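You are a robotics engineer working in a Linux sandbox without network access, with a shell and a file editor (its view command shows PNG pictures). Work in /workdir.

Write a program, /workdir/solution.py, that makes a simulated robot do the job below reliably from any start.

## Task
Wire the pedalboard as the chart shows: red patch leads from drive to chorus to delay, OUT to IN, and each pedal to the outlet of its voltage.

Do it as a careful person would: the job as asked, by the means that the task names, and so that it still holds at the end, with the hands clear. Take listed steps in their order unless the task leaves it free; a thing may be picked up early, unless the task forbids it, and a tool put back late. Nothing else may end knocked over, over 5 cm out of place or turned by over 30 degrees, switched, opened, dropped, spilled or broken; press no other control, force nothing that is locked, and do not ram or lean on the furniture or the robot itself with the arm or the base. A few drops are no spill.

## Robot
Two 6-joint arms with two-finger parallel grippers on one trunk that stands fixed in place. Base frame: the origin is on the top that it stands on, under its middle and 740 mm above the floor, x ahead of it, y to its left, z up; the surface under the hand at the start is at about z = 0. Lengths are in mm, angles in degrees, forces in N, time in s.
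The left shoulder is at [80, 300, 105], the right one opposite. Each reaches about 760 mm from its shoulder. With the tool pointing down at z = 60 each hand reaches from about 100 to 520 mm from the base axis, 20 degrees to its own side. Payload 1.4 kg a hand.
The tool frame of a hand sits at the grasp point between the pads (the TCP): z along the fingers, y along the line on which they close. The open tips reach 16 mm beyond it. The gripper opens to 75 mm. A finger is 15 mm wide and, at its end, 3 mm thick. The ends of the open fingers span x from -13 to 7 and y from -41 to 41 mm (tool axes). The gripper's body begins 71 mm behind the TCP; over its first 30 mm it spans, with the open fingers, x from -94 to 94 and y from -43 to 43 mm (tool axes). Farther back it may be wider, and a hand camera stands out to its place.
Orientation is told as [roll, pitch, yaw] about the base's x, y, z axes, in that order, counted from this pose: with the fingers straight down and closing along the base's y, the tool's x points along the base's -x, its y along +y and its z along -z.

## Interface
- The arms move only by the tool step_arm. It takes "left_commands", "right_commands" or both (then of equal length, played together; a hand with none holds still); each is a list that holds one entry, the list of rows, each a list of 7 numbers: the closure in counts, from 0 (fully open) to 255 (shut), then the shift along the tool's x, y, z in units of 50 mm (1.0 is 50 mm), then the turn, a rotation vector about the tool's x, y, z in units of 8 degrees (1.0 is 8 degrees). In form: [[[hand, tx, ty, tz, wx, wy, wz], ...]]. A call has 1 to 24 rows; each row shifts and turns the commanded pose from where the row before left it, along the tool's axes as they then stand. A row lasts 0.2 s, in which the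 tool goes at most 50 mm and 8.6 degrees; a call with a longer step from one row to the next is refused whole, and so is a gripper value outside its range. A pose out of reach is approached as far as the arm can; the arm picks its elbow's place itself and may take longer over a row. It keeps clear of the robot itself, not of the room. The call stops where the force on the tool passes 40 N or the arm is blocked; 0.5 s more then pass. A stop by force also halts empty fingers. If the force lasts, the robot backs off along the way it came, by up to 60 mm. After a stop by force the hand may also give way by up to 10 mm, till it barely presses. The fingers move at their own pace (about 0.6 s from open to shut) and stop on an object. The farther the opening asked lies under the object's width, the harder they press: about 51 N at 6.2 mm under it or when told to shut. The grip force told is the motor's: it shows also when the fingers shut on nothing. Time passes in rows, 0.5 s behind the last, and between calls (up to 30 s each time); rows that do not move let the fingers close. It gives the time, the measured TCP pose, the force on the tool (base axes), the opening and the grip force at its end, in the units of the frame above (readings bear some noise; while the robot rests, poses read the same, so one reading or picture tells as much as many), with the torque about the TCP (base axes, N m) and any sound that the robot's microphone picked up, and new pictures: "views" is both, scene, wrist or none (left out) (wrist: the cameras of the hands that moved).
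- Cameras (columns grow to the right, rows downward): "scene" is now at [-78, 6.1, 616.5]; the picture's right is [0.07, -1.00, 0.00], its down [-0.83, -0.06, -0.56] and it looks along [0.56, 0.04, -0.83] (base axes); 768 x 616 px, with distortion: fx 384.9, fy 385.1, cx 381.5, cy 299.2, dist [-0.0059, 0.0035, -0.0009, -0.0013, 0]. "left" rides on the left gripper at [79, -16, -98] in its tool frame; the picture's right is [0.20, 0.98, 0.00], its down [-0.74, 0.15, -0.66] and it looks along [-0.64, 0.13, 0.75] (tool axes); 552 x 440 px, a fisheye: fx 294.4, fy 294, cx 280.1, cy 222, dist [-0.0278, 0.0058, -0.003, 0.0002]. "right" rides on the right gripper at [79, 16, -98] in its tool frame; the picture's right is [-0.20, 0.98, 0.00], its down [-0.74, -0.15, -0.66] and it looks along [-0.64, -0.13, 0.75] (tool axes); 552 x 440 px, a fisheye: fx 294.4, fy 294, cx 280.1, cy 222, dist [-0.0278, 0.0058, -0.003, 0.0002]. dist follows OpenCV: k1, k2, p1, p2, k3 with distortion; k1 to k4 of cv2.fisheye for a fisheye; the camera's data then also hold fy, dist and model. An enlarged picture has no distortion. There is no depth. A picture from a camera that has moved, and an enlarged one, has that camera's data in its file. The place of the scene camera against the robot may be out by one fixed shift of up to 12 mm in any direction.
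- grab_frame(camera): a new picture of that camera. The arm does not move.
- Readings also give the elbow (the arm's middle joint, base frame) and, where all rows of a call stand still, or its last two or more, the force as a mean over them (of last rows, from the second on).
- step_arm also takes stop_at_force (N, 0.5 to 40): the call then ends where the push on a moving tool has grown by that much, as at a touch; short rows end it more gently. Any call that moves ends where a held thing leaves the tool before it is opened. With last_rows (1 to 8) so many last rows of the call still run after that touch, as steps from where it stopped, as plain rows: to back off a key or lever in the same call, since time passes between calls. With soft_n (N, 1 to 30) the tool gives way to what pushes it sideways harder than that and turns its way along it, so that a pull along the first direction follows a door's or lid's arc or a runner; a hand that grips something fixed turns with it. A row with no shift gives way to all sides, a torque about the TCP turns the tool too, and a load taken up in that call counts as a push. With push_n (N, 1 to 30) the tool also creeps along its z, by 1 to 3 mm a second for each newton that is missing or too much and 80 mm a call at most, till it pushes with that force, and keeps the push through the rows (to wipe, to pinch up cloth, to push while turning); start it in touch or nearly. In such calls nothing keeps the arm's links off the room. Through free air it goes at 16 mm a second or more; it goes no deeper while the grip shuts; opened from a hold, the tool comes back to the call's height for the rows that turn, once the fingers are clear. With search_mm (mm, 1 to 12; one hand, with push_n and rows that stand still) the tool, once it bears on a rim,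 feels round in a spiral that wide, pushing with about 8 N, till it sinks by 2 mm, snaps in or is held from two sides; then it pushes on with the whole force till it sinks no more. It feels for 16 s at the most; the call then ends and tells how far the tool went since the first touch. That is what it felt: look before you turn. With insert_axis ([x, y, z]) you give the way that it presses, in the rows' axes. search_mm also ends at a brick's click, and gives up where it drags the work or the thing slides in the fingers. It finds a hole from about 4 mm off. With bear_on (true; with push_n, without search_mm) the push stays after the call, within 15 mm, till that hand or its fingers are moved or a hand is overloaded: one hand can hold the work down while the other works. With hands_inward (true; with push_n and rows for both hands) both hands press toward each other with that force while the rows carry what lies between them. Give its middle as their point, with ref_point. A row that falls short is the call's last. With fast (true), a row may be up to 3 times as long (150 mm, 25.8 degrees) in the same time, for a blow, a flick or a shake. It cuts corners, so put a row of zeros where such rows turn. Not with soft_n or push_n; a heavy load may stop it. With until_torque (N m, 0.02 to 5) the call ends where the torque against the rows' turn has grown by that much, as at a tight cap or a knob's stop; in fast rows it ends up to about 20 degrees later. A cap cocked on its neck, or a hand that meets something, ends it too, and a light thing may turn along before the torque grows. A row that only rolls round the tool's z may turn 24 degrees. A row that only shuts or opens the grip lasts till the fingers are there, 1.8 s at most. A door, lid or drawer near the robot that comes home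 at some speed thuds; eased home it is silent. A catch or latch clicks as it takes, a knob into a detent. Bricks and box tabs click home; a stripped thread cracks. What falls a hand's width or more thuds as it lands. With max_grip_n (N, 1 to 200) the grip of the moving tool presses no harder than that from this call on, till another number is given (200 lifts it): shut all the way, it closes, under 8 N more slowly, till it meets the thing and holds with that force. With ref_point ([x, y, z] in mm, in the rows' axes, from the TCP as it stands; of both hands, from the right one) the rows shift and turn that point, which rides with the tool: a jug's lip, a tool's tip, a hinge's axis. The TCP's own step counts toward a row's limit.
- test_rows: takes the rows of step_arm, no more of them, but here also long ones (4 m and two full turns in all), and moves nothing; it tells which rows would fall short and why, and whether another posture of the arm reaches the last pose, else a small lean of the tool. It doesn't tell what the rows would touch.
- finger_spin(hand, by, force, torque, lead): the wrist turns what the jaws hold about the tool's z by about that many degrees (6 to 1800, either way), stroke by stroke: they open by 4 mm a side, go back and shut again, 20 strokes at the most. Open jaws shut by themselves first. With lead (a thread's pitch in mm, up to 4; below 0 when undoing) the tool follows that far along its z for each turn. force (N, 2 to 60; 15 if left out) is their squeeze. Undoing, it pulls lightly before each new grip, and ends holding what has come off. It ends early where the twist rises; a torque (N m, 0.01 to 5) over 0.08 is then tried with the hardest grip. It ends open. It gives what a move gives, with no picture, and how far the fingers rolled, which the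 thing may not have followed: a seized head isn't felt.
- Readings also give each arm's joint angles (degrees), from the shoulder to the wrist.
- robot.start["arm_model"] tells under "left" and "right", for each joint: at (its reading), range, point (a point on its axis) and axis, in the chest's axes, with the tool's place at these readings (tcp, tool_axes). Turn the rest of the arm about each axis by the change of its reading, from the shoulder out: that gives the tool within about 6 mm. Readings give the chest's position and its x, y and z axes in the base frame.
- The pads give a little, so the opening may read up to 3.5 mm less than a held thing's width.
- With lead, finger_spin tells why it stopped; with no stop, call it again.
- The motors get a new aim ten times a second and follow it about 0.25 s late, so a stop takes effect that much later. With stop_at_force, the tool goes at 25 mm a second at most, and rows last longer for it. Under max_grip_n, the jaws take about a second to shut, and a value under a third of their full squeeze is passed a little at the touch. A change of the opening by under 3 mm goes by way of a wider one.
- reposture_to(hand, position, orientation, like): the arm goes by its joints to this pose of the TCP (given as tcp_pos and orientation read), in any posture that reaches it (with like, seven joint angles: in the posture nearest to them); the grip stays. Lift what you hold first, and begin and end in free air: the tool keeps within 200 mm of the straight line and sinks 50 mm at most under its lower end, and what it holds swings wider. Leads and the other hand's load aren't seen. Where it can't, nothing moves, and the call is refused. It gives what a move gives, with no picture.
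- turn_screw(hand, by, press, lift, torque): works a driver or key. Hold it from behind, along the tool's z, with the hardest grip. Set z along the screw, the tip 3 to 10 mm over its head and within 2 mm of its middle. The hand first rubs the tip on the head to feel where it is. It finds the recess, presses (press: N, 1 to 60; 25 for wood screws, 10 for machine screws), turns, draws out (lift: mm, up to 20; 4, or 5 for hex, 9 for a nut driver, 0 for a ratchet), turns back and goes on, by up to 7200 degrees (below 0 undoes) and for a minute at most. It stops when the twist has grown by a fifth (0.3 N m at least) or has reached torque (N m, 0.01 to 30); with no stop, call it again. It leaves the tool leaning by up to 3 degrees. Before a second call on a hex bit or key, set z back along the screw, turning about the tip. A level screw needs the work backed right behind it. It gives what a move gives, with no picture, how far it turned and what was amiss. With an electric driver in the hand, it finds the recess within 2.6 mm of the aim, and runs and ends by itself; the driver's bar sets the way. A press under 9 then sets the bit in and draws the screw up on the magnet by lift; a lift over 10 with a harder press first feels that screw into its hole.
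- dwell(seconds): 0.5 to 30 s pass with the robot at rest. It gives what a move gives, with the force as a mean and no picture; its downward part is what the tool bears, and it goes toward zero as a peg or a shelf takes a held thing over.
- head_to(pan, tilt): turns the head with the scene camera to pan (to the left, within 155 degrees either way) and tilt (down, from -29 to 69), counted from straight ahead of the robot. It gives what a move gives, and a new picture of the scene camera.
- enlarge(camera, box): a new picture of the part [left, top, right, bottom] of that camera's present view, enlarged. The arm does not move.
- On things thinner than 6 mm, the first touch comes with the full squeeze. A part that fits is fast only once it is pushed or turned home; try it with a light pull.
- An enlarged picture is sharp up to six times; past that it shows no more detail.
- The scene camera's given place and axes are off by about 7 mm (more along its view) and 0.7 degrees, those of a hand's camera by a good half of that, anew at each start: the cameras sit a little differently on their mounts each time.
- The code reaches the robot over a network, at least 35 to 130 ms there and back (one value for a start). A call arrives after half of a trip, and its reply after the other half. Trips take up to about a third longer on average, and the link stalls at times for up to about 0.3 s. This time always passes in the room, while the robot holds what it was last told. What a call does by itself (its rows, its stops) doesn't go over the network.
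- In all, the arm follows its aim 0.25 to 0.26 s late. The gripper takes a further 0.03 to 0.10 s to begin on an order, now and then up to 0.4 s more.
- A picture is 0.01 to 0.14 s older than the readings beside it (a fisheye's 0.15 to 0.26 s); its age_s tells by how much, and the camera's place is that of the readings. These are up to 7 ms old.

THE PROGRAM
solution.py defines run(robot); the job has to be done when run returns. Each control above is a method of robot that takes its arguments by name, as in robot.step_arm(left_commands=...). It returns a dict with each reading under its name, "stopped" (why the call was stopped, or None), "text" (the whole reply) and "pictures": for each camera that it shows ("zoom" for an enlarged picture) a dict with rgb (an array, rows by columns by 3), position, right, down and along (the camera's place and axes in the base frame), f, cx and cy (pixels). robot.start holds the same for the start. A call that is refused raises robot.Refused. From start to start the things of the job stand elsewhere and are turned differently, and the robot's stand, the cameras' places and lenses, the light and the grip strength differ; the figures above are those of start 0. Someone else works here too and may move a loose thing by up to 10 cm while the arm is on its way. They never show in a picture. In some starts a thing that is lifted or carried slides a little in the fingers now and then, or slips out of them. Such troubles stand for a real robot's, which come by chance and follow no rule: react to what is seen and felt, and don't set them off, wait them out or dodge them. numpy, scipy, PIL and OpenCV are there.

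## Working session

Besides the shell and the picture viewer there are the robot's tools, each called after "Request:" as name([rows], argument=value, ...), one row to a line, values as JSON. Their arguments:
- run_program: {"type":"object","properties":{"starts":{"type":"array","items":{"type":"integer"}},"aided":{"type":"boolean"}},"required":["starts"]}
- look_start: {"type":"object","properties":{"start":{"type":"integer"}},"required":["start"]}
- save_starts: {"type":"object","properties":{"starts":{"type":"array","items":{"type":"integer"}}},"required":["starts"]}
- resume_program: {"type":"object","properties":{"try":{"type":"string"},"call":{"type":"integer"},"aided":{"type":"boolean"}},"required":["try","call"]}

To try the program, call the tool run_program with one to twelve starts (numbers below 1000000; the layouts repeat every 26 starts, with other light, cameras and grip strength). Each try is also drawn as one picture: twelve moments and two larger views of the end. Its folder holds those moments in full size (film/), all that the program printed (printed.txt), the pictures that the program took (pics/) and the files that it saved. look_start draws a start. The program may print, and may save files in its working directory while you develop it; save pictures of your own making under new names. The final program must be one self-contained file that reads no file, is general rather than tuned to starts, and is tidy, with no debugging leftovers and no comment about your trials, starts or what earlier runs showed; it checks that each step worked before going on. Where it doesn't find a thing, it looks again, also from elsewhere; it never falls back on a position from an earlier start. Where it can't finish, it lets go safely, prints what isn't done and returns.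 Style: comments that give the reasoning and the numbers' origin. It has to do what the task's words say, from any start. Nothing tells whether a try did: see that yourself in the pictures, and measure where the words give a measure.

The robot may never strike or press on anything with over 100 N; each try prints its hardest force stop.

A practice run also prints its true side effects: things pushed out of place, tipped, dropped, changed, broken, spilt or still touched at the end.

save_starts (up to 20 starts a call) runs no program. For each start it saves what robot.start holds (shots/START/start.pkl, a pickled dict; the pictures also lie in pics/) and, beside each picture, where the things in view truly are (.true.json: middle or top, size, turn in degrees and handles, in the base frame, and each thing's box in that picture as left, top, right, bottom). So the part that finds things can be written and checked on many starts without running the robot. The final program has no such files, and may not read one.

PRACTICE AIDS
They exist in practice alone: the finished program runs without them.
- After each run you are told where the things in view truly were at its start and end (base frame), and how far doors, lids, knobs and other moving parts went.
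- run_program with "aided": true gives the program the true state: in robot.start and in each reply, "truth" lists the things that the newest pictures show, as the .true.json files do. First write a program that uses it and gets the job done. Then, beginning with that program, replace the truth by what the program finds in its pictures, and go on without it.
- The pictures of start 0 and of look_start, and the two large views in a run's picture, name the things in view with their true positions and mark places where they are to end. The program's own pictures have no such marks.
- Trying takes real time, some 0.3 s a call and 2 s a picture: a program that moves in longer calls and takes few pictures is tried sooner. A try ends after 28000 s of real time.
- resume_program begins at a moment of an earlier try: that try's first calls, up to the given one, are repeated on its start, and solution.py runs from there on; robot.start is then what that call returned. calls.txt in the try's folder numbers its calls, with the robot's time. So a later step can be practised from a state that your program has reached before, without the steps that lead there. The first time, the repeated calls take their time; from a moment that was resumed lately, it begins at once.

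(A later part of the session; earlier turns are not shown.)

```bash
cd /workdir && wc -l src/*.py && cat mk.sh e.py rec.py && cat src/00* src/10_view.py src/20_board.py
```

```text
  128 src/10_view.py
  164 src/20_board.py
  238 src/30_arm.py
  148 src/40_plug.py
  219 src/50_table.py
  179 src/60_bench.py
  213 src/70_hand.py
  194 src/80_plan.py
  176 src/90_job.py
 1659 total
cd /workdir; cat src/*.py e.py rec.py > solution.py; python -m pyflakes solution.py 2>/dev/null | grep -v "note\|redefinition"; python -c "compile(open('solution.py').read(),'s','exec')"
STEPS=26
import pickle, glob as _glob, os as _os
def _loadlog(run):
    d=_glob.glob(f'/workdir/runs/{run}*')[0]
    log=pickle.load(open(d+'/log.pkl','rb'))
    fs={}
    for f in sorted(_glob.glob(d+'/pics/*.png'),key=lambda f:int(_os.path.basename(f).split('_')[0])):
        fs.setdefault(f[:-4].split('_')[-1],[]).append(f)
    for n,k,r in log[::-1]:
        for c,p in r.get('pictures',{}).items():
            if 'file' not in p: p['file']=fs[c].pop()
    return log
class Rec:
    def __init__(s,robot,resume=None):
        s.robot=robot; s.Refused=robot.Refused; s.old=[]
        if resume:
            s.old=_loadlog(resume[0])[:resume[1]+1]; s.start=s.fat(s.old.pop(0)[2])
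        else: s.start=robot.start
        s.log=[('start',{},s.slim(s.start))]
    def fat(s,r):
        return dict(r,pictures={c:dict(p,rgb=cv2.imread(p['file'])[:,:,::-1].copy()) for c,p in r['pictures'].items()})
    def slim(s,r):
        return {k:({c:{a:b for a,b in p.items() if a!='rgb'} for c,p in v.items()} if k=='pictures' else v) for k,v in r.items()}
    def __getattr__(s,n):
        def f(**k):
            if s.old:
                n0,k,r=s.old.pop(0); assert n0==n,(n0,n,len(s.log)); r=s.fat(r)
            else: r=getattr(s.robot,n)(**k)
            s.log.append((n,k,s.slim(r))); return r
        return f
    def save(s): pickle.dump(s.log,open('log.pkl','wb'))
def _top(o,plugs=(),lines=()):
    im=np.ascontiguousarray(o.rgb.copy())
    P=lambda p:tuple(int(v) for v in cells(p)[::-1])
    for k,l in enumerate(lines):
        if l is not None:
            for p in l[::2]: cv2.circle(im,P(p),1,[(0,255,255),(255,0,255),(255,255,0),(255,255,255),(80,160,255)][k//2%5],-1)
    for p in plugs:
        if p: cv2.line(im,P(p.at(0.)),P(p.at(p.kind.length)),(0,255,0),1); cv2.circle(im,P(p.at(0.)),2,(0,255,0),-1)
    im=np.ascontiguousarray(im[::-1,::-1])
    for k,p in enumerate(plugs):
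        if p:
            c=P(p.at(-8.)); cv2.putText(im,'%d'%k,(im.shape[1]-c[0],im.shape[0]-c[1]),0,.45,(255,255,255),1)
    return im.clip(0,255).astype(np.uint8)
_run=run
def run(robot):
    global print, note
    import builtins, traceback, time
    np.set_printoptions(precision=1,suppress=True,linewidth=200)
    robot=Rec(robot,globals().get('RESUME'))
    out=open('out.txt','w'); notes=[]
    plain=lambda v:(v.R,v.p) if isinstance(v,Pose) else v
    def print(*a):
        t=[r['t'] for _,_,r in robot.log if 't' in r][-1]
        builtins.print(f'[{len(robot.log)-1} {t:.0f}s]',*a,file=out,flush=True)
    def note(what,bench=None,**k):
        n=len(robot.log)-1
        if bench:
            cv2.imwrite(f'top_{n:03d}.jpg',_top(bench.overhead,[e.seen for e in bench.ends],[None if e.socket else e.cable for e in bench.ends])[...,::-1])
            k=dict(scene=bench.scene.pose,base=bench.left.base,sockets=[e.socket for e in bench.ends],errors=[a.errors for a in bench.arms],
                ends=[(e.seen and (e.seen.middle,e.seen.yaw,e.seen.score),e.cable,[t if isinstance(t,str) else (t[0],t[1].side) for t in e.tried],e.home) for e in bench.ends])
            print('look base',bench.left.base.p[:2],round(heading(bench.left.base.R[:,0]),1),[None if e.socket else e.seen and round(float(e.seen.score),2) for e in bench.ends])
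        notes.append((what,n,{a:plain(b) for a,b in k.items()}))
    try: _run(robot)
    except Exception: print(traceback.format_exc())
    finally: robot.save(); pickle.dump(notes,open('notes.pkl','wb'))
import itertools

import cv2
import numpy as np
from scipy.optimize import least_squares
from scipy.spatial.transform import Rotation

X, Y, Z = np.eye(3)


def unit(v):
    return v / (np.linalg.norm(v, axis=-1, keepdims=True) + 1e-12)


def turn(rotvec_deg):
    return Rotation.from_rotvec(np.array(rotvec_deg, float), degrees=True).as_matrix()


def turn_of(R):
    return Rotation.from_matrix(R).as_rotvec(degrees=True)


class Pose:
    """A rigid placement: R holds the axes as columns, p the origin."""

    def __init__(self, R=np.eye(3), p=np.zeros(3)):
        self.R, self.p = np.array(R, float), np.array(p, float)

    def __matmul__(self, other):
        return Pose(self.R @ other.R, self(other.p))

    def __call__(self, points):
        return np.asarray(points, float) @ self.R.T + self.p

    def inv(self):
        return Pose(self.R.T, -self.R.T @ self.p)

    def nudged(self, d):
        """Shifted by d[:3] mm and turned about its own origin by d[3:] degrees (outer axes)."""
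        return Pose(turn(d[3:]) @ self.R, self.p + d[:3])

    def shifted(self, d):
        return Pose(self.R, self.p + d)

    def minus(self, other):
        return np.r_[self.p - other.p, turn_of(self.R @ other.R.T)]


class View:
    """A picture with its lens, and the camera's pose: as told by the robot, and as believed."""

    def __init__(self, pic):
        self.rgb = np.asarray(pic["rgb"], np.float32)
        self.f, self.fy = pic["f"], pic.get("fy", pic["f"])
        self.cx, self.cy = pic["cx"], pic["cy"]
        self.dist, self.fisheye = pic.get("dist"), pic.get("model") == "fisheye"
        axes = np.array([pic["right"], pic["down"], pic["along"]]).T
        self.told = Pose(Rotation.from_matrix(axes).as_matrix(), pic["position"])
        self.pose = self.told

    def lens(self, c):
        """Pixels of points given in the camera's axes."""
        x, y, z, d = c[..., 0], c[..., 1], c[..., 2], self.dist
        if self.fisheye:
            r = np.hypot(x, y) + 1e-9
            t = np.arctan2(r, z)
            t2 = t * t
            k = t * (1 + t2 * (d[0] + t2 * (d[1] + t2 * (d[2] + t2 * d[3])))) / r
            x, y = x * k, y * k
        else:
            z = np.maximum(z, 1e-3)
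            x, y = x / z, y / z
            if d is not None:
                r2 = x * x + y * y
                k = 1 + r2 * (d[0] + r2 * (d[1] + r2 * d[4]))
                x, y = (x * k + 2 * d[2] * x * y + d[3] * (r2 + 2 * x * x),
                        y * k + 2 * d[3] * x * y + d[2] * (r2 + 2 * y * y))
        return np.stack([self.f * x + self.cx, self.fy * y + self.cy], -1)

    def pixels(self, points, pose=None):
        return self.lens((pose or self.pose).inv()(points))

    def inside(self, px, margin=0):
        h, w = self.rgb.shape[:2]
        u, v = px[..., 0], px[..., 1]
        ok = (u >= margin) & (u <= w - 1 - margin) & (v >= margin) & (v <= h - 1 - margin)
        if self.fisheye:                          # the corners beyond the image circle are black
            ok &= np.hypot(u - self.cx, v - self.cy) < 0.97 * self.f - margin
        return ok

    def sample(self, points, image=None):
        """The picture's values at a 2-D grid of points; NaN where it doesn't reach."""
        px = self.pixels(points).astype(np.float32)
        out = cv2.remap(self.rgb if image is None else image, px[..., 0], px[..., 1], cv2.INTER_LINEAR)
        out[~self.inside(px)] = np.nan
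        return out


def enlarged(robot, camera, view, centre, size):
    """A new, enlarged picture of the pixels around `centre` in a camera's view, with that view's pose."""
    full = np.array(view.rgb.shape[1::-1])
    size = np.minimum(size, full)
    corner = np.clip(centre - size / 2, 0, full - size)
    zoom = View(robot.enlarge(camera=camera, box=[int(v) for v in (*corner, *(corner + size))])["pictures"]["zoom"])
    zoom.pose = view.pose
    return zoom


def grid(centre, a, b, half_a, half_b, step):
    """Points of a flat patch: columns run along a, rows along b."""
    u = np.arange(-round(half_a / step), round(half_a / step) + 1) * step
    v = np.arange(-round(half_b / step), round(half_b / step) + 1) * step
    return np.asarray(centre, float) + u[None, :, None] * a + v[:, None, None] * b


def peak(score):
    """Highest value of a 2-D map, and its place (column, row) from the middle, between pixels."""
    r, c = np.unravel_index(np.argmax(score), score.shape)
    h, w = score.shape
    if not (0 < r < h - 1 and 0 < c < w - 1):
        return -1.0, np.zeros(2)

    def vertex(a, b, c_):
        return 0.5 * (a - c_) / min(a - 2 * b + c_, -1e-9)
    return score[r, c], np.array([c - (w - 1) / 2 + vertex(*score[r, c - 1:c + 2]),
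                                  r - (h - 1) / 2 + vertex(*score[r - 1:r + 2, c])])


# ---------------------------------------------------------------------------------------------
# The pedalboard. All work is planned in its frame: the origin is on the table under the middle
# of the boxes' front plane, x runs into the sockets, y to the left, z up. The sizes are the
# product's, measured in enlarged pictures against its overall length of 502 mm.
# ---------------------------------------------------------------------------------------------
DECK = 25.0                                       # top of the board under the boxes
SOCKET_Z = 39.0
#         name      middle y  half width  depth  top   socket pitch
BOXES = {"drive": (187.0, 47.0, 114.0, 63.0, 30.0),
         "chorus": (69.0, 47.0, 114.0, 63.0, 30.0),
         "delay": (-49.0, 47.0, 114.0, 63.0, 30.0),
         "supply": (-177.0, 56.0, 80.0, 63.0, 36.0)}
PEDALS = ("drive", "chorus", "delay")
IN, POWER, OUT = 0, 1, 2                          # a pedal's sockets from left to right
SOCKETS = {(name, k): np.array([0.0, y + (1 - k) * pitch, SOCKET_Z])
           for name, (y, _, _, _, pitch) in BOXES.items() for k in range(3)}
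MOUTH = np.array([0.0, 0.2, 0.45])                # a socket's axis, against where its dark disc shows
STEP = 0.25                                       # mm per pixel of a rectified patch


def colour_maps(rgb):
    """How yellow, blue and green each pixel is (0 to 1), whatever the light's cast."""
    r, g, b = np.moveaxis(rgb + 4, -1, 0)
    top = rgb.max(-1)
    yellow = np.clip((0.34 - b / r) / 0.1, 0, 1) * (g > 0.5 * r) * (g < 1.1 * r) * (top > 50)
    blue = np.clip((b / r - 1.35) / 0.3, 0, 1) * (b > g) * (top > 50)
    green = np.clip((g / np.maximum(r, b) - 1.15) / 0.15, 0, 1) * (top > 40)
    return np.stack([yellow, blue, green]).astype(np.float32)


def colour_model():
    """Points on the pedals and just around them, the colour map (index) to read at each, and a
    weight: above zero where that colour should show, below zero where it should not."""
    model = []
    for kind, name in enumerate(PEDALS):
        y, half, depth, top, _ = BOXES[name]
        for dy in np.linspace(2 - half, half - 2, 9):
            for x, z, w in ((0, DECK + 2, 1), (0, DECK + 7, 1), (0, DECK - 2, -1), (0, DECK - 7, -1),
                            (0, top - 17, 1), (22, top, 0.5), (depth - 5, top, 0.5), (depth + 5, top, -0.5)):
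                model.append((x, y + dy, z, kind, w))
        for side in (-1, 1):
            for z in (DECK + 2, DECK + 5, DECK + 8):
                model += [(0, y + side * (half + dy), z, kind, -np.sign(dy)) for dy in (-6, -2, 2, 6)]
    model = np.array(model)
    return model[:, :3], model[:, 3].astype(int), model[:, 4] / model[:, 4].clip(0).sum()


def find_board(view):
    """The board's frame in the frame of the view's pose, to about 10 mm: the place on the table
    where a yellow, a blue and a green box stand side by side. None if there is none."""
    step, best = 4.0, (0.5, None)
    for yaw in range(-30, 31, 6):
        axes = turn(yaw * Z)
        plane = grid([450, 0, BOXES["drive"][3]], axes[:, 1], axes[:, 0], 640, 280, step)
        maps = colour_maps(np.nan_to_num(view.sample(plane)))
        fits = []
        for name, colour in zip(PEDALS, maps):    # a box of that colour, with less of it all round
            y, half, depth = np.array(BOXES[name][:3]) / step
            inner = cv2.blur(colour, (int(2 * half), int(depth)))
            outer = cv2.blur(colour, (int(2 * half) + 10, int(depth) + 10))
            fits.append(np.roll(2 * inner - outer, (-round(depth / 2 - 4), -round(y)), (0, 1)).clip(0))
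        score = np.prod(fits, 0) ** (1 / 3)
        at = np.unravel_index(score.argmax(), score.shape)
        if score[at] > best[0]:
            best = score[at], Pose(axes, plane[at] * [1, 1, 0])
    return best[1]


def coarse_register(view, sigma):
    """Move the camera's pose till the coloured boxes fall on their colours (a cross-entropy
    search). Returns the share of the model's points that then agree."""
    maps = np.stack([cv2.GaussianBlur(m, (0, 0), 1.2) for m in colour_maps(view.rgb)])
    points, kinds, weight = colour_model()
    rng, sigma = np.random.default_rng(0), np.array(sigma, float)
    mean, cov = np.zeros(6), np.diag(sigma ** 2)
    for _ in range(18):
        d = rng.multivariate_normal(mean, cov, 500)
        px = view.lens((points - (view.pose.p + d[:, None, :3])) @ (turn(d[:, 3:]) @ view.pose.R))
        ok = view.inside(px)
        u, v = np.moveaxis(np.rint(px * ok[..., None]).astype(int), -1, 0)
        agree = (maps[kinds, v, u] * ok) @ weight
        best = d[np.argsort(0.004 * ((d / sigma) ** 2).sum(1) - agree)[:50]]
        mean, cov = best.mean(0), 1.3 * np.cov(best.T) + np.diag((0.02 * sigma) ** 2)
    view.pose = view.pose.nudged(mean)
    return agree.max()


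def hole_template():
    """A socket as it looks from the front: a dark disc of about 6.5 mm in a bright face."""
    r = np.linalg.norm(grid(np.zeros(3), Y, Z, 6.5, 6.5, STEP), axis=-1)
    return cv2.GaussianBlur((r > 3.2).astype(np.float32), (0, 0), 0.4 / STEP)


class Mark:
    """A flat patch of the board with a known look, which a camera can find again."""

    def __init__(self, centre, a, b, look, socket=None):
        self.centre, self.a, self.b, self.look, self.socket = np.array(centre, float), a, b, look, socket

    def find(self, view, reach, image):
        """Where the patch shows in the picture (pixel), looking up to reach mm around."""
        h, w = self.look.shape
        patch = view.sample(grid(self.centre, self.a, self.b, (w // 2) * STEP + reach,
                                 (h // 2) * STEP + reach, STEP), image)
        if np.isnan(patch).mean() > 0.25:
            return None
        patch[np.isnan(patch)] = np.nanmedian(patch)
        value, shift = peak(cv2.matchTemplate(patch, self.look, cv2.TM_CCOEFF_NORMED))
        if value < 0.8:
            return None
        return view.pixels(self.centre + STEP * (shift[0] * self.a + shift[1] * self.b))


HOLES = [Mark(p - 0.5 * X, Y, Z, hole_template(), key) for key, p in SOCKETS.items()]   # rims stand proud


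def tones(view):
    """One grey picture for holes and one for print. Holes are dark in the strongest colour
    channel; the print is white or black, which stands out best in red on every box."""
    return np.ascontiguousarray(view.rgb.max(-1)), np.ascontiguousarray(view.rgb[..., 0])


def register(views, marks, sigma, reaches=(6, 2.5)):
    """Refine the common pose of pictures from one camera place by the marks that they show.
    The believed pose counts as a weak measurement. Returns the marks found, and their pixels."""
    start, found = views[0].pose, []
    images = [tones(v) for v in views]
    d = np.zeros(6)
    for reach in reaches:
        found = [(v, m, px) for v, (holes, ink) in zip(views, images) for m in marks
                 for px in [m.find(v, reach, holes if m.socket else ink)] if px is not None]
        if len(found) < 3:
            break

        def misses(d_):                           # in mm at the mark's distance
            pose = start.nudged(d_)
            return np.array([(v.pixels(m.centre, pose) - px) * np.linalg.norm(m.centre - pose.p) / v.f
                             for v, m, px in found])
        for scale in (5, 1.5):                    # marks are good to about 0.2 mm
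            d = least_squares(lambda d_: np.r_[misses(d_).ravel() / 0.2, d_ / sigma], d,
                              loss="cauchy", f_scale=scale).x
        found = [f for f, miss in zip(found, misses(d)) if np.linalg.norm(miss) < 0.9]
        for v in views:
            v.pose = start.nudged(d)
    return found


def print_marks(views):
    """The printed labels as the scene camera shows them now, to be found by the hand cameras.
    They stay in sight when the sockets are filled."""
    spots = []
    for (name, _), p in SOCKETS.items():
        spots.append(((0, p[1], SOCKET_Z + 17.5), Y, Z, 13, 5.5))
        spots.append(((11.0, p[1], BOXES[name][3]), Y, X, 13, 7))
    marks = []
    for centre, a, b, half_a, half_b in spots:
        for view in views:
            look = view.sample(grid(centre, a, b, half_a, half_b, STEP), tones(view)[1])
            if not np.isnan(look).any():
                marks.append(Mark(centre, a, b, cv2.GaussianBlur(look, (0, 0), 0.3 / STEP)))
                break
    return marks

cat: 'src/00*': No such file or directory
```

```bash
cd /workdir && cat src/30_arm.py src/40_plug.py
```

```text
# ---------------------------------------------------------------------------------------------
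# The arms
# ---------------------------------------------------------------------------------------------
JOINTS = [0, 1, 3, 4, 5, 6]                       # the third of the seven readings is no joint
DOWN = np.diag([-1.0, 1.0, -1.0])                 # the tool's axes at orientation [0, 0, 0]
OPEN = 75.0
STIFFNESS = np.array([80, 80, 80, 10, 10, 10.0])  # N m per radian: read torque against the joints' lag


class Setback(Exception):
    """A step didn't work. The hand lets go safely, and the job goes on from a fresh look."""


def tool_pose(p, yaw=0.0, pitch=0.0, roll=0.0):
    """The tool heading along yaw, its fingers pitched that way, and rolled about that heading."""
    return Pose(turn(yaw * Z) @ turn(roll * X) @ turn(-pitch * Y) @ DOWN, p)


class Chain:
    """An arm's kinematics from robot.start["arm_model"], in the base frame."""

    def __init__(self, start, side):
        model, chest = start["arm_model"][side], np.array(start["chest position"])
        self.rest, self.limits = np.array(model["at"])[JOINTS], np.array(model["range"])[JOINTS]
        self.points = np.array(model["point"])[JOINTS] + chest
        self.axes = unit(np.array(model["axis"])[JOINTS])
        self.tool = Pose(Rotation.from_matrix(np.array(model["tool_axes"]).T).as_matrix(), model["tcp"] + chest)

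    def frames(self, q):
        """The tool's pose, and each joint's axis and a point on it."""
        R, t, axes, points = np.eye(3), np.zeros(3), [], []
        for axis, point, step in zip(self.axes, self.points, turn(self.axes * (q - self.rest)[:, None])):
            axes.append(R @ axis)
            points.append(R @ point + t)
            t, R = t + R @ (point - step @ point), R @ step
        return Pose(R, t) @ self.tool, np.array(axes), np.array(points)

    def pose(self, q):
        return self.frames(q)[0]

    def solve(self, goal, q):
        """Joint angles for a pose by Newton steps from q; None if there are none."""
        q = np.array(q, float)
        for _ in range(25):
            pose, axes, points = self.frames(q)
            miss = goal.minus(pose)
            if np.abs(miss).max() < 0.005:
                return q
            jacobian = np.vstack([np.radians(np.cross(axes, pose.p - points)).T, axes.T])
            step = np.linalg.lstsq(jacobian, miss, rcond=None)[0]
            q += step * min(1, 30 / np.abs(step).max())
        return None

    def slack(self, q):
        """Degrees left to the nearest joint limit."""
        return min((q - self.limits[:, 0]).min(), (self.limits[:, 1] - q).min())


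class Arm:
    """One arm, moved in the board's frame.

    The readings are those of the motors, so the true pose is modelled as the read joints plus an
    offset each, on a base that stands a little off; every sight of the board refines both.
    Friction lets each joint rest up to `lag` degrees behind its command, so commands lead by
    that much in the direction of travel."""

    def __init__(self, robot, side):
        self.robot, self.side, self.base = robot, side, Pose()
        self.chain = Chain(robot.start, side)
        self.lag = np.array([0.35, 0.82, 0.87, 0.6, 0.58, 0.5])        # both refined by every free move
        self.bias = np.array([0, -0.25, -0.08, -0.1, 0, 0])
        self.errors = np.zeros(9)                 # six joint offsets, then the base's shift
        self.sights = []
        self.opening, self.parked = OPEN, False
        self.take(robot.start)
        self.restart()
        self.lens = View(robot.start["pictures"][side])
        self.mount = self.read.inv() @ self.lens.told

    def restart(self):
        self.command, self.aim, self.lead, self.load = self.read, self.q, np.zeros(6), np.zeros(6)

    def take(self, reply):
        """Note a reply's readings. Joints come from the pose, which is told more finely."""
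        get = lambda name: np.array(reply[f"{self.side}_{name}"], float)
        self.read = Pose(Rotation.from_euler("xyz", get("orientation"), degrees=True).as_matrix() @ DOWN,
                         get("tcp_pos"))
        self.q = self.chain.solve(self.read, get("joint angles")[JOINTS])
        if self.q is None:
            self.q = get("joint angles")[JOINTS]
        self.gap, self.force = float(get("finger_gap")), self.base.R @ get("force")
        self.reply = reply

    def pose_at(self, q, errors=None):
        errors = self.errors if errors is None else errors
        return self.base @ self.chain.pose(q + errors[:6]).shifted(errors[6:])

    @property
    def pose(self):
        return self.pose_at(self.q)

    def joints_for(self, pose, near=None):
        """The readings at which the tool truly has this pose; None if it can't."""
        goal = (self.base.inv() @ pose).shifted(-self.errors[6:])
        if near is None:                          # start from the resting posture, swung that way
            near = self.chain.rest.copy()
            wrist = goal([-44, 0, -165]) - self.chain.points[0]
            swing = np.degrees(np.arctan2(wrist[1], wrist[0]))
            heading = np.degrees(np.arctan2(-goal.R[1, 0], -goal.R[0, 0]))
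            near[0] = swing * self.chain.axes[0, 2]
            near[5] = ((heading - swing + 180) % 360 - 180) * np.sign(self.chain.axes[5, 2])
        q = self.chain.solve(goal, near)
        return None if q is None else q - self.errors[:6]

    def may_take(self, points, yaws, margin=0.0):
        """A quick test of many grips on the table: the wrist, which stands about 30 mm behind a
        grip, lies within the arm's length, and the roll within its range."""
        wrist = points - 30 * way_of(yaws) - self.base(self.chain.points[0])[:2]
        length = np.linalg.norm(wrist, axis=-1)
        return (length > 110) & (length < 520 - margin) & (turn_between(yaws, heading(wrist.T).T) < 125 - margin)

    def learn(self, camera):
        """Refit the errors to all true camera poses seen so far (each good to 1 mm, 0.4 degrees)."""
        self.sights.append((self.q, self.base.inv() @ camera))
        self.refit()

    def refit(self):
        prior = np.array([1, 1, 1, 2, 2, 3, 12, 12, 3.0])

        def misses(errors):
            return np.concatenate([(self.pose_at(q, errors) @ self.mount).minus(self.base @ seen)
                                   / [1, 1, 1, 0.4, 0.4, 0.4] for q, seen in self.sights] + [errors / prior])
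        self.errors = least_squares(misses, self.errors, loss="soft_l1", max_nfev=8).x

    def rows_to(self, goal):
        """Rows that take the command to a base-frame pose, within a row's 50 mm and 8.6 degrees."""
        step = self.command.inv() @ goal
        spin = turn_of(step.R)
        n = int(max(1, np.ceil(np.linalg.norm(step.p) / 49), np.ceil(np.linalg.norm(spin) / 8.5)))
        self.command = goal
        return [[self.closure(), *(turn(spin * k / n).T @ step.p / n / 50), *(spin / n / 8)] for k in range(n)]

    def closure(self):
        return round(255 * (1 - self.opening / OPEN))

    def still(self, n):
        return [[self.closure(), 0, 0, 0, 0, 0, 0]] * n

    def play(self, rows, **options):
        """Run rows, 24 to a call. Returns why the arm stopped early, or None."""
        self.heard = ""
        for k in range(0, len(rows), 24):
            part = [[float(x) for x in row] for row in rows[k:k + 24]]
            reply = self.robot.step_arm(**{self.side + "_commands": [part]}, **options)
            self.take(reply)
            self.heard += str(reply.get("heard", ""))
            if reply["stopped"]:
                self.restart()                    # a stop leaves the command where the arm is
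                return reply["stopped"]
            if "out of reach" in reply["text"]:
                print("   short:", [l for l in reply["text"].split("\n") if "out of reach" in l])
                self.reset_command()
                return "out of reach"
        return None

    def reset_command(self):
        """Rows add up, so one that fell short leaves the command unknown. Set it anew, to where the arm is."""
        position, orientation, joints = (self.reply[f"{self.side}_{name}"]
                                         for name in ("tcp_pos", "orientation", "joint angles"))
        self.restart()
        try:
            self.take(self.robot.reposture_to(hand=self.side, position=position, orientation=orientation, like=joints))
        except self.robot.Refused as e:
            print("   refused", e)

    def give(self, q, force, point):
        """How far (degrees) the soft joints give when the tool pushes with `force` at `point`."""
        pose, axes, points = self.chain.frames(q)
        return np.degrees(np.cross(axes, pose(point) - points) @ (self.base.R.T @ force) / 1000 / STIFFNESS)

    def rows_through(self, *goals, speed=35.0, push=None):
        """Rows through poses in straight lines, at `speed` mm a row.
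        push: a force and its point (tool axes) that the tool is to exert at the end."""
        path = [self.aim]
        for goal in goals:
            q0, p0 = path[-1], self.pose_at(path[-1]).p
            q1 = self.joints_for(goal)
            if q1 is None or self.chain.slack(q1) < 0:
                raise Setback(f"the {self.side} arm can't reach")
            n = int(max(1, np.ceil(np.linalg.norm(goal.p - p0) / speed), np.ceil(np.abs(q1 - q0).max() / 7)))
            for t in np.arange(1, n + 1) / n:     # turning as the joints would keeps within their limits
                blend = q0 + t * (q1 - q0)
                q = self.joints_for(Pose(self.pose_at(blend).R, p0 + t * (goal.p - p0)), blend)
                path.append(blend if q is None or self.chain.slack(q) < 1 else q)
        load = np.zeros(6) if push is None else self.give(path[-1], *push)
        path += [path[-1]] * int(np.abs(load - self.load).max() / 4 + 2 - len(path))
        rows = []
        for before, q, part in zip(path, path[1:], np.linspace(self.load, load, len(path))[1:]):
            self.lead = np.where(np.abs(q - before) > 0.02, np.sign(q - before), self.lead)
            command = np.clip(q + part + self.lead * self.lag + self.bias, *(self.chain.limits + [0.7, -0.7]).T)
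            rows += self.rows_to(self.chain.pose(command))
        self.aim, self.load, self.parked = path[-1], load, False
        return rows

    def move(self, *goals, speed=35.0, rest=1, free=True):
        """Go through poses and rest for some rows. Where a free move ends tells of the friction."""
        first = self.q
        stopped = self.play(self.rows_through(*goals, speed=speed) + self.still(rest))
        if free and rest and not stopped:
            miss = ((self.aim - first) * self.lead > 0.5) * np.clip(self.aim - self.q, -0.3, 0.3)
            self.lag += 0.15 * miss * self.lead
            self.bias += 0.25 * miss
        return stopped

    def grip(self, opening, **options):
        self.opening = opening
        return self.play(self.still(2), **options)

    def park(self):
        """Up and back over the arm's own base, where it hides nothing from the scene camera."""
        if not self.parked:
            out = 1 if self.side == "left" else -1
            self.move(self.base @ tool_pose([310, 330 * out, 260], 7 * out, 35), speed=48, rest=0)
            self.parked = True

    def view(self):
        """The hand camera's picture, with the pose that the arm's model gives it."""
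        view = View(self.robot.grab_frame(camera=self.side)["pictures"][self.side])
        view.pose = self.pose @ self.mount
        return view

    def zoom(self, points):
        """An enlarged picture of these points, with the pose that the arm's model gives it."""
        self.lens.pose = self.pose @ self.mount
        px = self.lens.pixels(points)
        return enlarged(self.robot, self.side, self.lens, (px.min(0) + px.max(0)) / 2, max(110, np.ptp(px, axis=0).max() + 50))


# ---------------------------------------------------------------------------------------------
# Plugs as the hand cameras see them. A plug's pose has its origin at the tip, and x pointing
# the way it goes in. Sizes in mm, measured in enlarged pictures.
# ---------------------------------------------------------------------------------------------
class Kind:
    def __init__(self, name, pin, pin_radius, body, radius, boot_radii, cable_radius, cable, home, grips, forces):
        self.name, self.pin, self.body, self.radius, self.cable_radius = name, pin, body, radius, cable_radius
        self.back, self.length = pin + body, pin + body + 10.0
        self.home = home                          # how deep its tip goes into a socket
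        self.grips, self.forces = grips, forces
        self.cable = cable                        # its length between the boots
        # radius against distance from the tip: chamfered pin, body, rubber boot
        self.profile = np.array([(0, pin_radius - 1.3), (1.8, pin_radius), (pin, pin_radius), (pin + 0.2, radius),
                                 (self.back - 0.3, radius), (self.back, boot_radii[0]),
                                 (self.length, boot_radii[1]), (self.length + 0.1, cable_radius)])

    def radius_at(self, s):
        return np.interp(s, *self.profile.T, left=0)


PATCH = Kind("patch", 30.0, 3.1, 34.0, 6.85, (4.1, 3.15), 2.3, 268.0, 30.0, (56, 60, 54), (12, 14, 16))
BARREL = Kind("power", 10.0, 2.7, 26.0, 5.4, (3.3, 2.4), 1.7, 520.0, 10.0, (36, 38, 34), (10, 12, 14))
CORNER = np.array([6.0, 0.0, 16.0])               # between the fingertips' corners on the camera's side (tool axes)


def plug_pose(tip, yaw, rise=0.0):
    return Pose(turn(yaw * Z) @ turn(-rise * Y), tip)


def heading(v):
    return np.degrees(np.arctan2(v[1], v[0]))


def outline(kind, eye):
    """The plug's edges as seen from `eye` (in the plug's axes): points, tangents, and weights."""
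    u = unit(eye * [0, 1, 1])
    v = np.cross(X, u)
    ring = lambda a: np.cos(a) * u + np.sin(a) * v
    edges = []
    for (s0, r0), (s1, r1) in zip(kind.profile, kind.profile[1:]):
        for s in np.arange(s0 + 0.8, s1, 2.0):    # the flanks
            r = r0 + (r1 - r0) * (s - s0) / (s1 - s0)
            for side in (-1, 1):
                edges.append((*(r * ring(side * np.arccos(r / (eye @ u))) - s * X), *X, 0.6))
    behind = eye[0] < -kind.length
    for k, arc, weight in ((1, 0, 1.2), (3, 0, 1.0), (4, np.pi, 1.0), (5, 0, 0.7), (6, 0, 0.5)):
        s, r = kind.profile[k]                    # the rims: of each the half that shows as an edge
        for a in arc + (0 if behind else np.pi) + np.linspace(-1.3, 1.3, 13):
            edges.append((*(r * ring(a) - s * X), *ring(a + np.pi / 2), weight))
    edges = np.array(edges)
    ray = edges[:, None, :3] + unit(eye - edges[:, :3])[:, None] * np.arange(0.5, 40, 0.5)[:, None]
    shows = (np.linalg.norm(ray[..., 1:], axis=-1) > kind.radius_at(-ray[..., 0]) - 0.15).all(1)
    return edges[shows, :3], edges[shows, 3:6], edges[shows, 6]


def behind_fingers(points, eye, gap):
    """Which points (tool axes) the fingers hide: each is a wedge that widens away from its tip."""
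    ray = points[:, None] + unit(eye - points)[:, None] * np.arange(1, 70, 1.0)[:, None]
    x, y, up = ray[..., 0], np.abs(ray[..., 1]) - gap / 2, CORNER[2] - ray[..., 2]
    return ((up > 0) & (y > 0) & (y < 3 + 0.4 * up) & (x < CORNER[0] + 0.3 * up) & (x > -1 - 0.75 * up)).any(1)


def edge_maps(rgb, px_per_mm):
    """Strength of edges in eight directions, from 0 to 1; brightness and its changes count little."""
    image = cv2.GaussianBlur(np.log(rgb + 12), (0, 0), max(0.8, 0.12 * px_per_mm))
    gx, gy = (cv2.Sobel(image, cv2.CV_32F, *d) * px_per_mm / 8 for d in ((1, 0), (0, 1)))
    xx, yy, xy = (gx * gx).mean(-1), (gy * gy).mean(-1), (gx * gy).mean(-1)
    maps = []
    for a in np.arange(8) * np.pi / 8:
        c, s = np.cos(a), np.sin(a)
        across = np.sqrt(np.maximum(xx * c * c + 2 * xy * c * s + yy * s * s, 0))
        along = np.sqrt(np.maximum(xx * s * s - 2 * xy * c * s + yy * c * c, 0))
        g = np.maximum(across - along, 0)
        maps.append(g / (g + 0.3))
    return np.array(maps, np.float32)


def fit_plug(view, kind, guess, sigma, tool, gap):
    """The plug's pose that lays its outline on the picture's edges, searched around a guess.
    sigma: the guess's spread along the plug's x, y, z (mm) and in rise and heading (degrees).
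    Returns the pose and the mean edge strength along the outline."""
    px_per_mm = view.f / np.linalg.norm(guess.p - view.pose.p)
    sharp = edge_maps(view.rgb, px_per_mm)
    widened = {mm: np.array([cv2.GaussianBlur(cv2.dilate(m, np.ones((2 * round(mm * px_per_mm / 2) + 1,) * 2)),
                                              (0, 0), mm * px_per_mm / 2) for m in sharp]) for mm in (2.4, 1.0, 0.4)}
    pivot = -(kind.pin + kind.body / 2) * X
    rng, sigma = np.random.default_rng(0), np.array(sigma, float)

    def placed(d):
        R = turn(np.c_[np.zeros(len(d)), -d[:, 3], d[:, 4]])
        return guess.R @ R, guess(pivot + d[:, :3] - R @ pivot)

    def search(mean, cov, maps, count, rounds):
        R, p = placed(mean[None])
        pose = Pose(R[0], p[0])
        points, tangents, weight = outline(kind, pose.inv()(view.pose.p))
        weight = weight * ~behind_fingers((tool.inv() @ pose)(points), tool.inv()(view.pose.p), gap)
        way = view.pixels(pose(points + 0.1 * tangents)) - view.pixels(pose(points))
        bins = np.rint(np.arctan2(way[:, 0], -way[:, 1]) / (np.pi / 8)).astype(int) % 8
        for _ in range(rounds):
            d = rng.multivariate_normal(mean, cov, count)
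            R, p = placed(d)
            px = view.pixels(points @ R.transpose(0, 2, 1) + p[:, None])
            ok = view.inside(px)
            u, v = np.moveaxis(np.rint(px * ok[..., None]).astype(int), -1, 0)
            strength = (maps[bins, v, u] * ok) @ weight / max(weight.sum(), 1)
            score = strength - 0.004 * ((d / sigma) ** 2).sum(1)
            order = np.argsort(-score)[:25]
            mean, cov = d[order].mean(0), 1.5 * np.cov(d[order].T) + np.diag((0.015 * sigma) ** 2)
        return score[order[0]], strength[order[0]], mean, cov

    results = []
    for slide in (0, -1, 1, -2, 2):               # rims can be taken for one another, so start at several places
        mean, cov = slide * 0.8 * sigma * [1, 0, 0, 0, 0], np.diag((sigma * [0.5, 1, 1, 1, 1]) ** 2)
        for maps, count, rounds in ((widened[2.4], 700, 2 * (sigma[1] > 2)), (widened[1.0], 700, 3), (widened[0.4], 300, 3), (sharp, 200, 5)):
            if rounds:
                score, strength, mean, cov = search(mean, cov, maps, count, rounds)
        results.append((score, strength, mean))
    _, strength, mean = max(results, key=lambda r: r[0])
    R, p = placed(mean[None])
    return Pose(R[0], p[0]), strength


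def fingertip_shift(view, gap):
    """How far the fingertips show from where they should be, in a picture whose pose is in tool
    axes; their known distance gives the depth. None if they aren't seen against a plain ground."""
    tips = []
    for side in (-1, 1):
        centre = CORNER + side * (gap / 2 + 1.5) * Y      # a tip is 3 mm thick
        out = unit(np.cross(Y, centre - view.pose.p))
        points = grid(centre, Y, out * np.sign(out[2]), 11, 11, 0.1)
        image = np.nan_to_num(view.sample(points).max(-1))
        dark = image < (np.percentile(image[:30], 5) + np.median(image[-80:])) / 2
        labels = cv2.connectedComponents(dark.astype(np.uint8))[1]
        if not dark[0].any():
            return None
        rows, cols = np.nonzero(labels == np.bincount(labels[0][dark[0]]).argmax())
        end = cols[(rows > rows.max() - 12) & (rows < rows.max() - 4)]
        if rows.max() > len(image) - 5 or not len(end) or np.ptp(end) > 45:
            return None
        tips.append(points[rows.max(), 0] + 0.1 * end.mean() * Y)
    span = tips[1] - tips[0]
    shift = view.pose.p + (np.mean(tips, 0) - view.pose.p) * (gap + 3) / np.linalg.norm(span) - CORNER
    return shift if np.hypot(span[0], span[2]) < 2 and np.linalg.norm(shift) < 14 else None
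```

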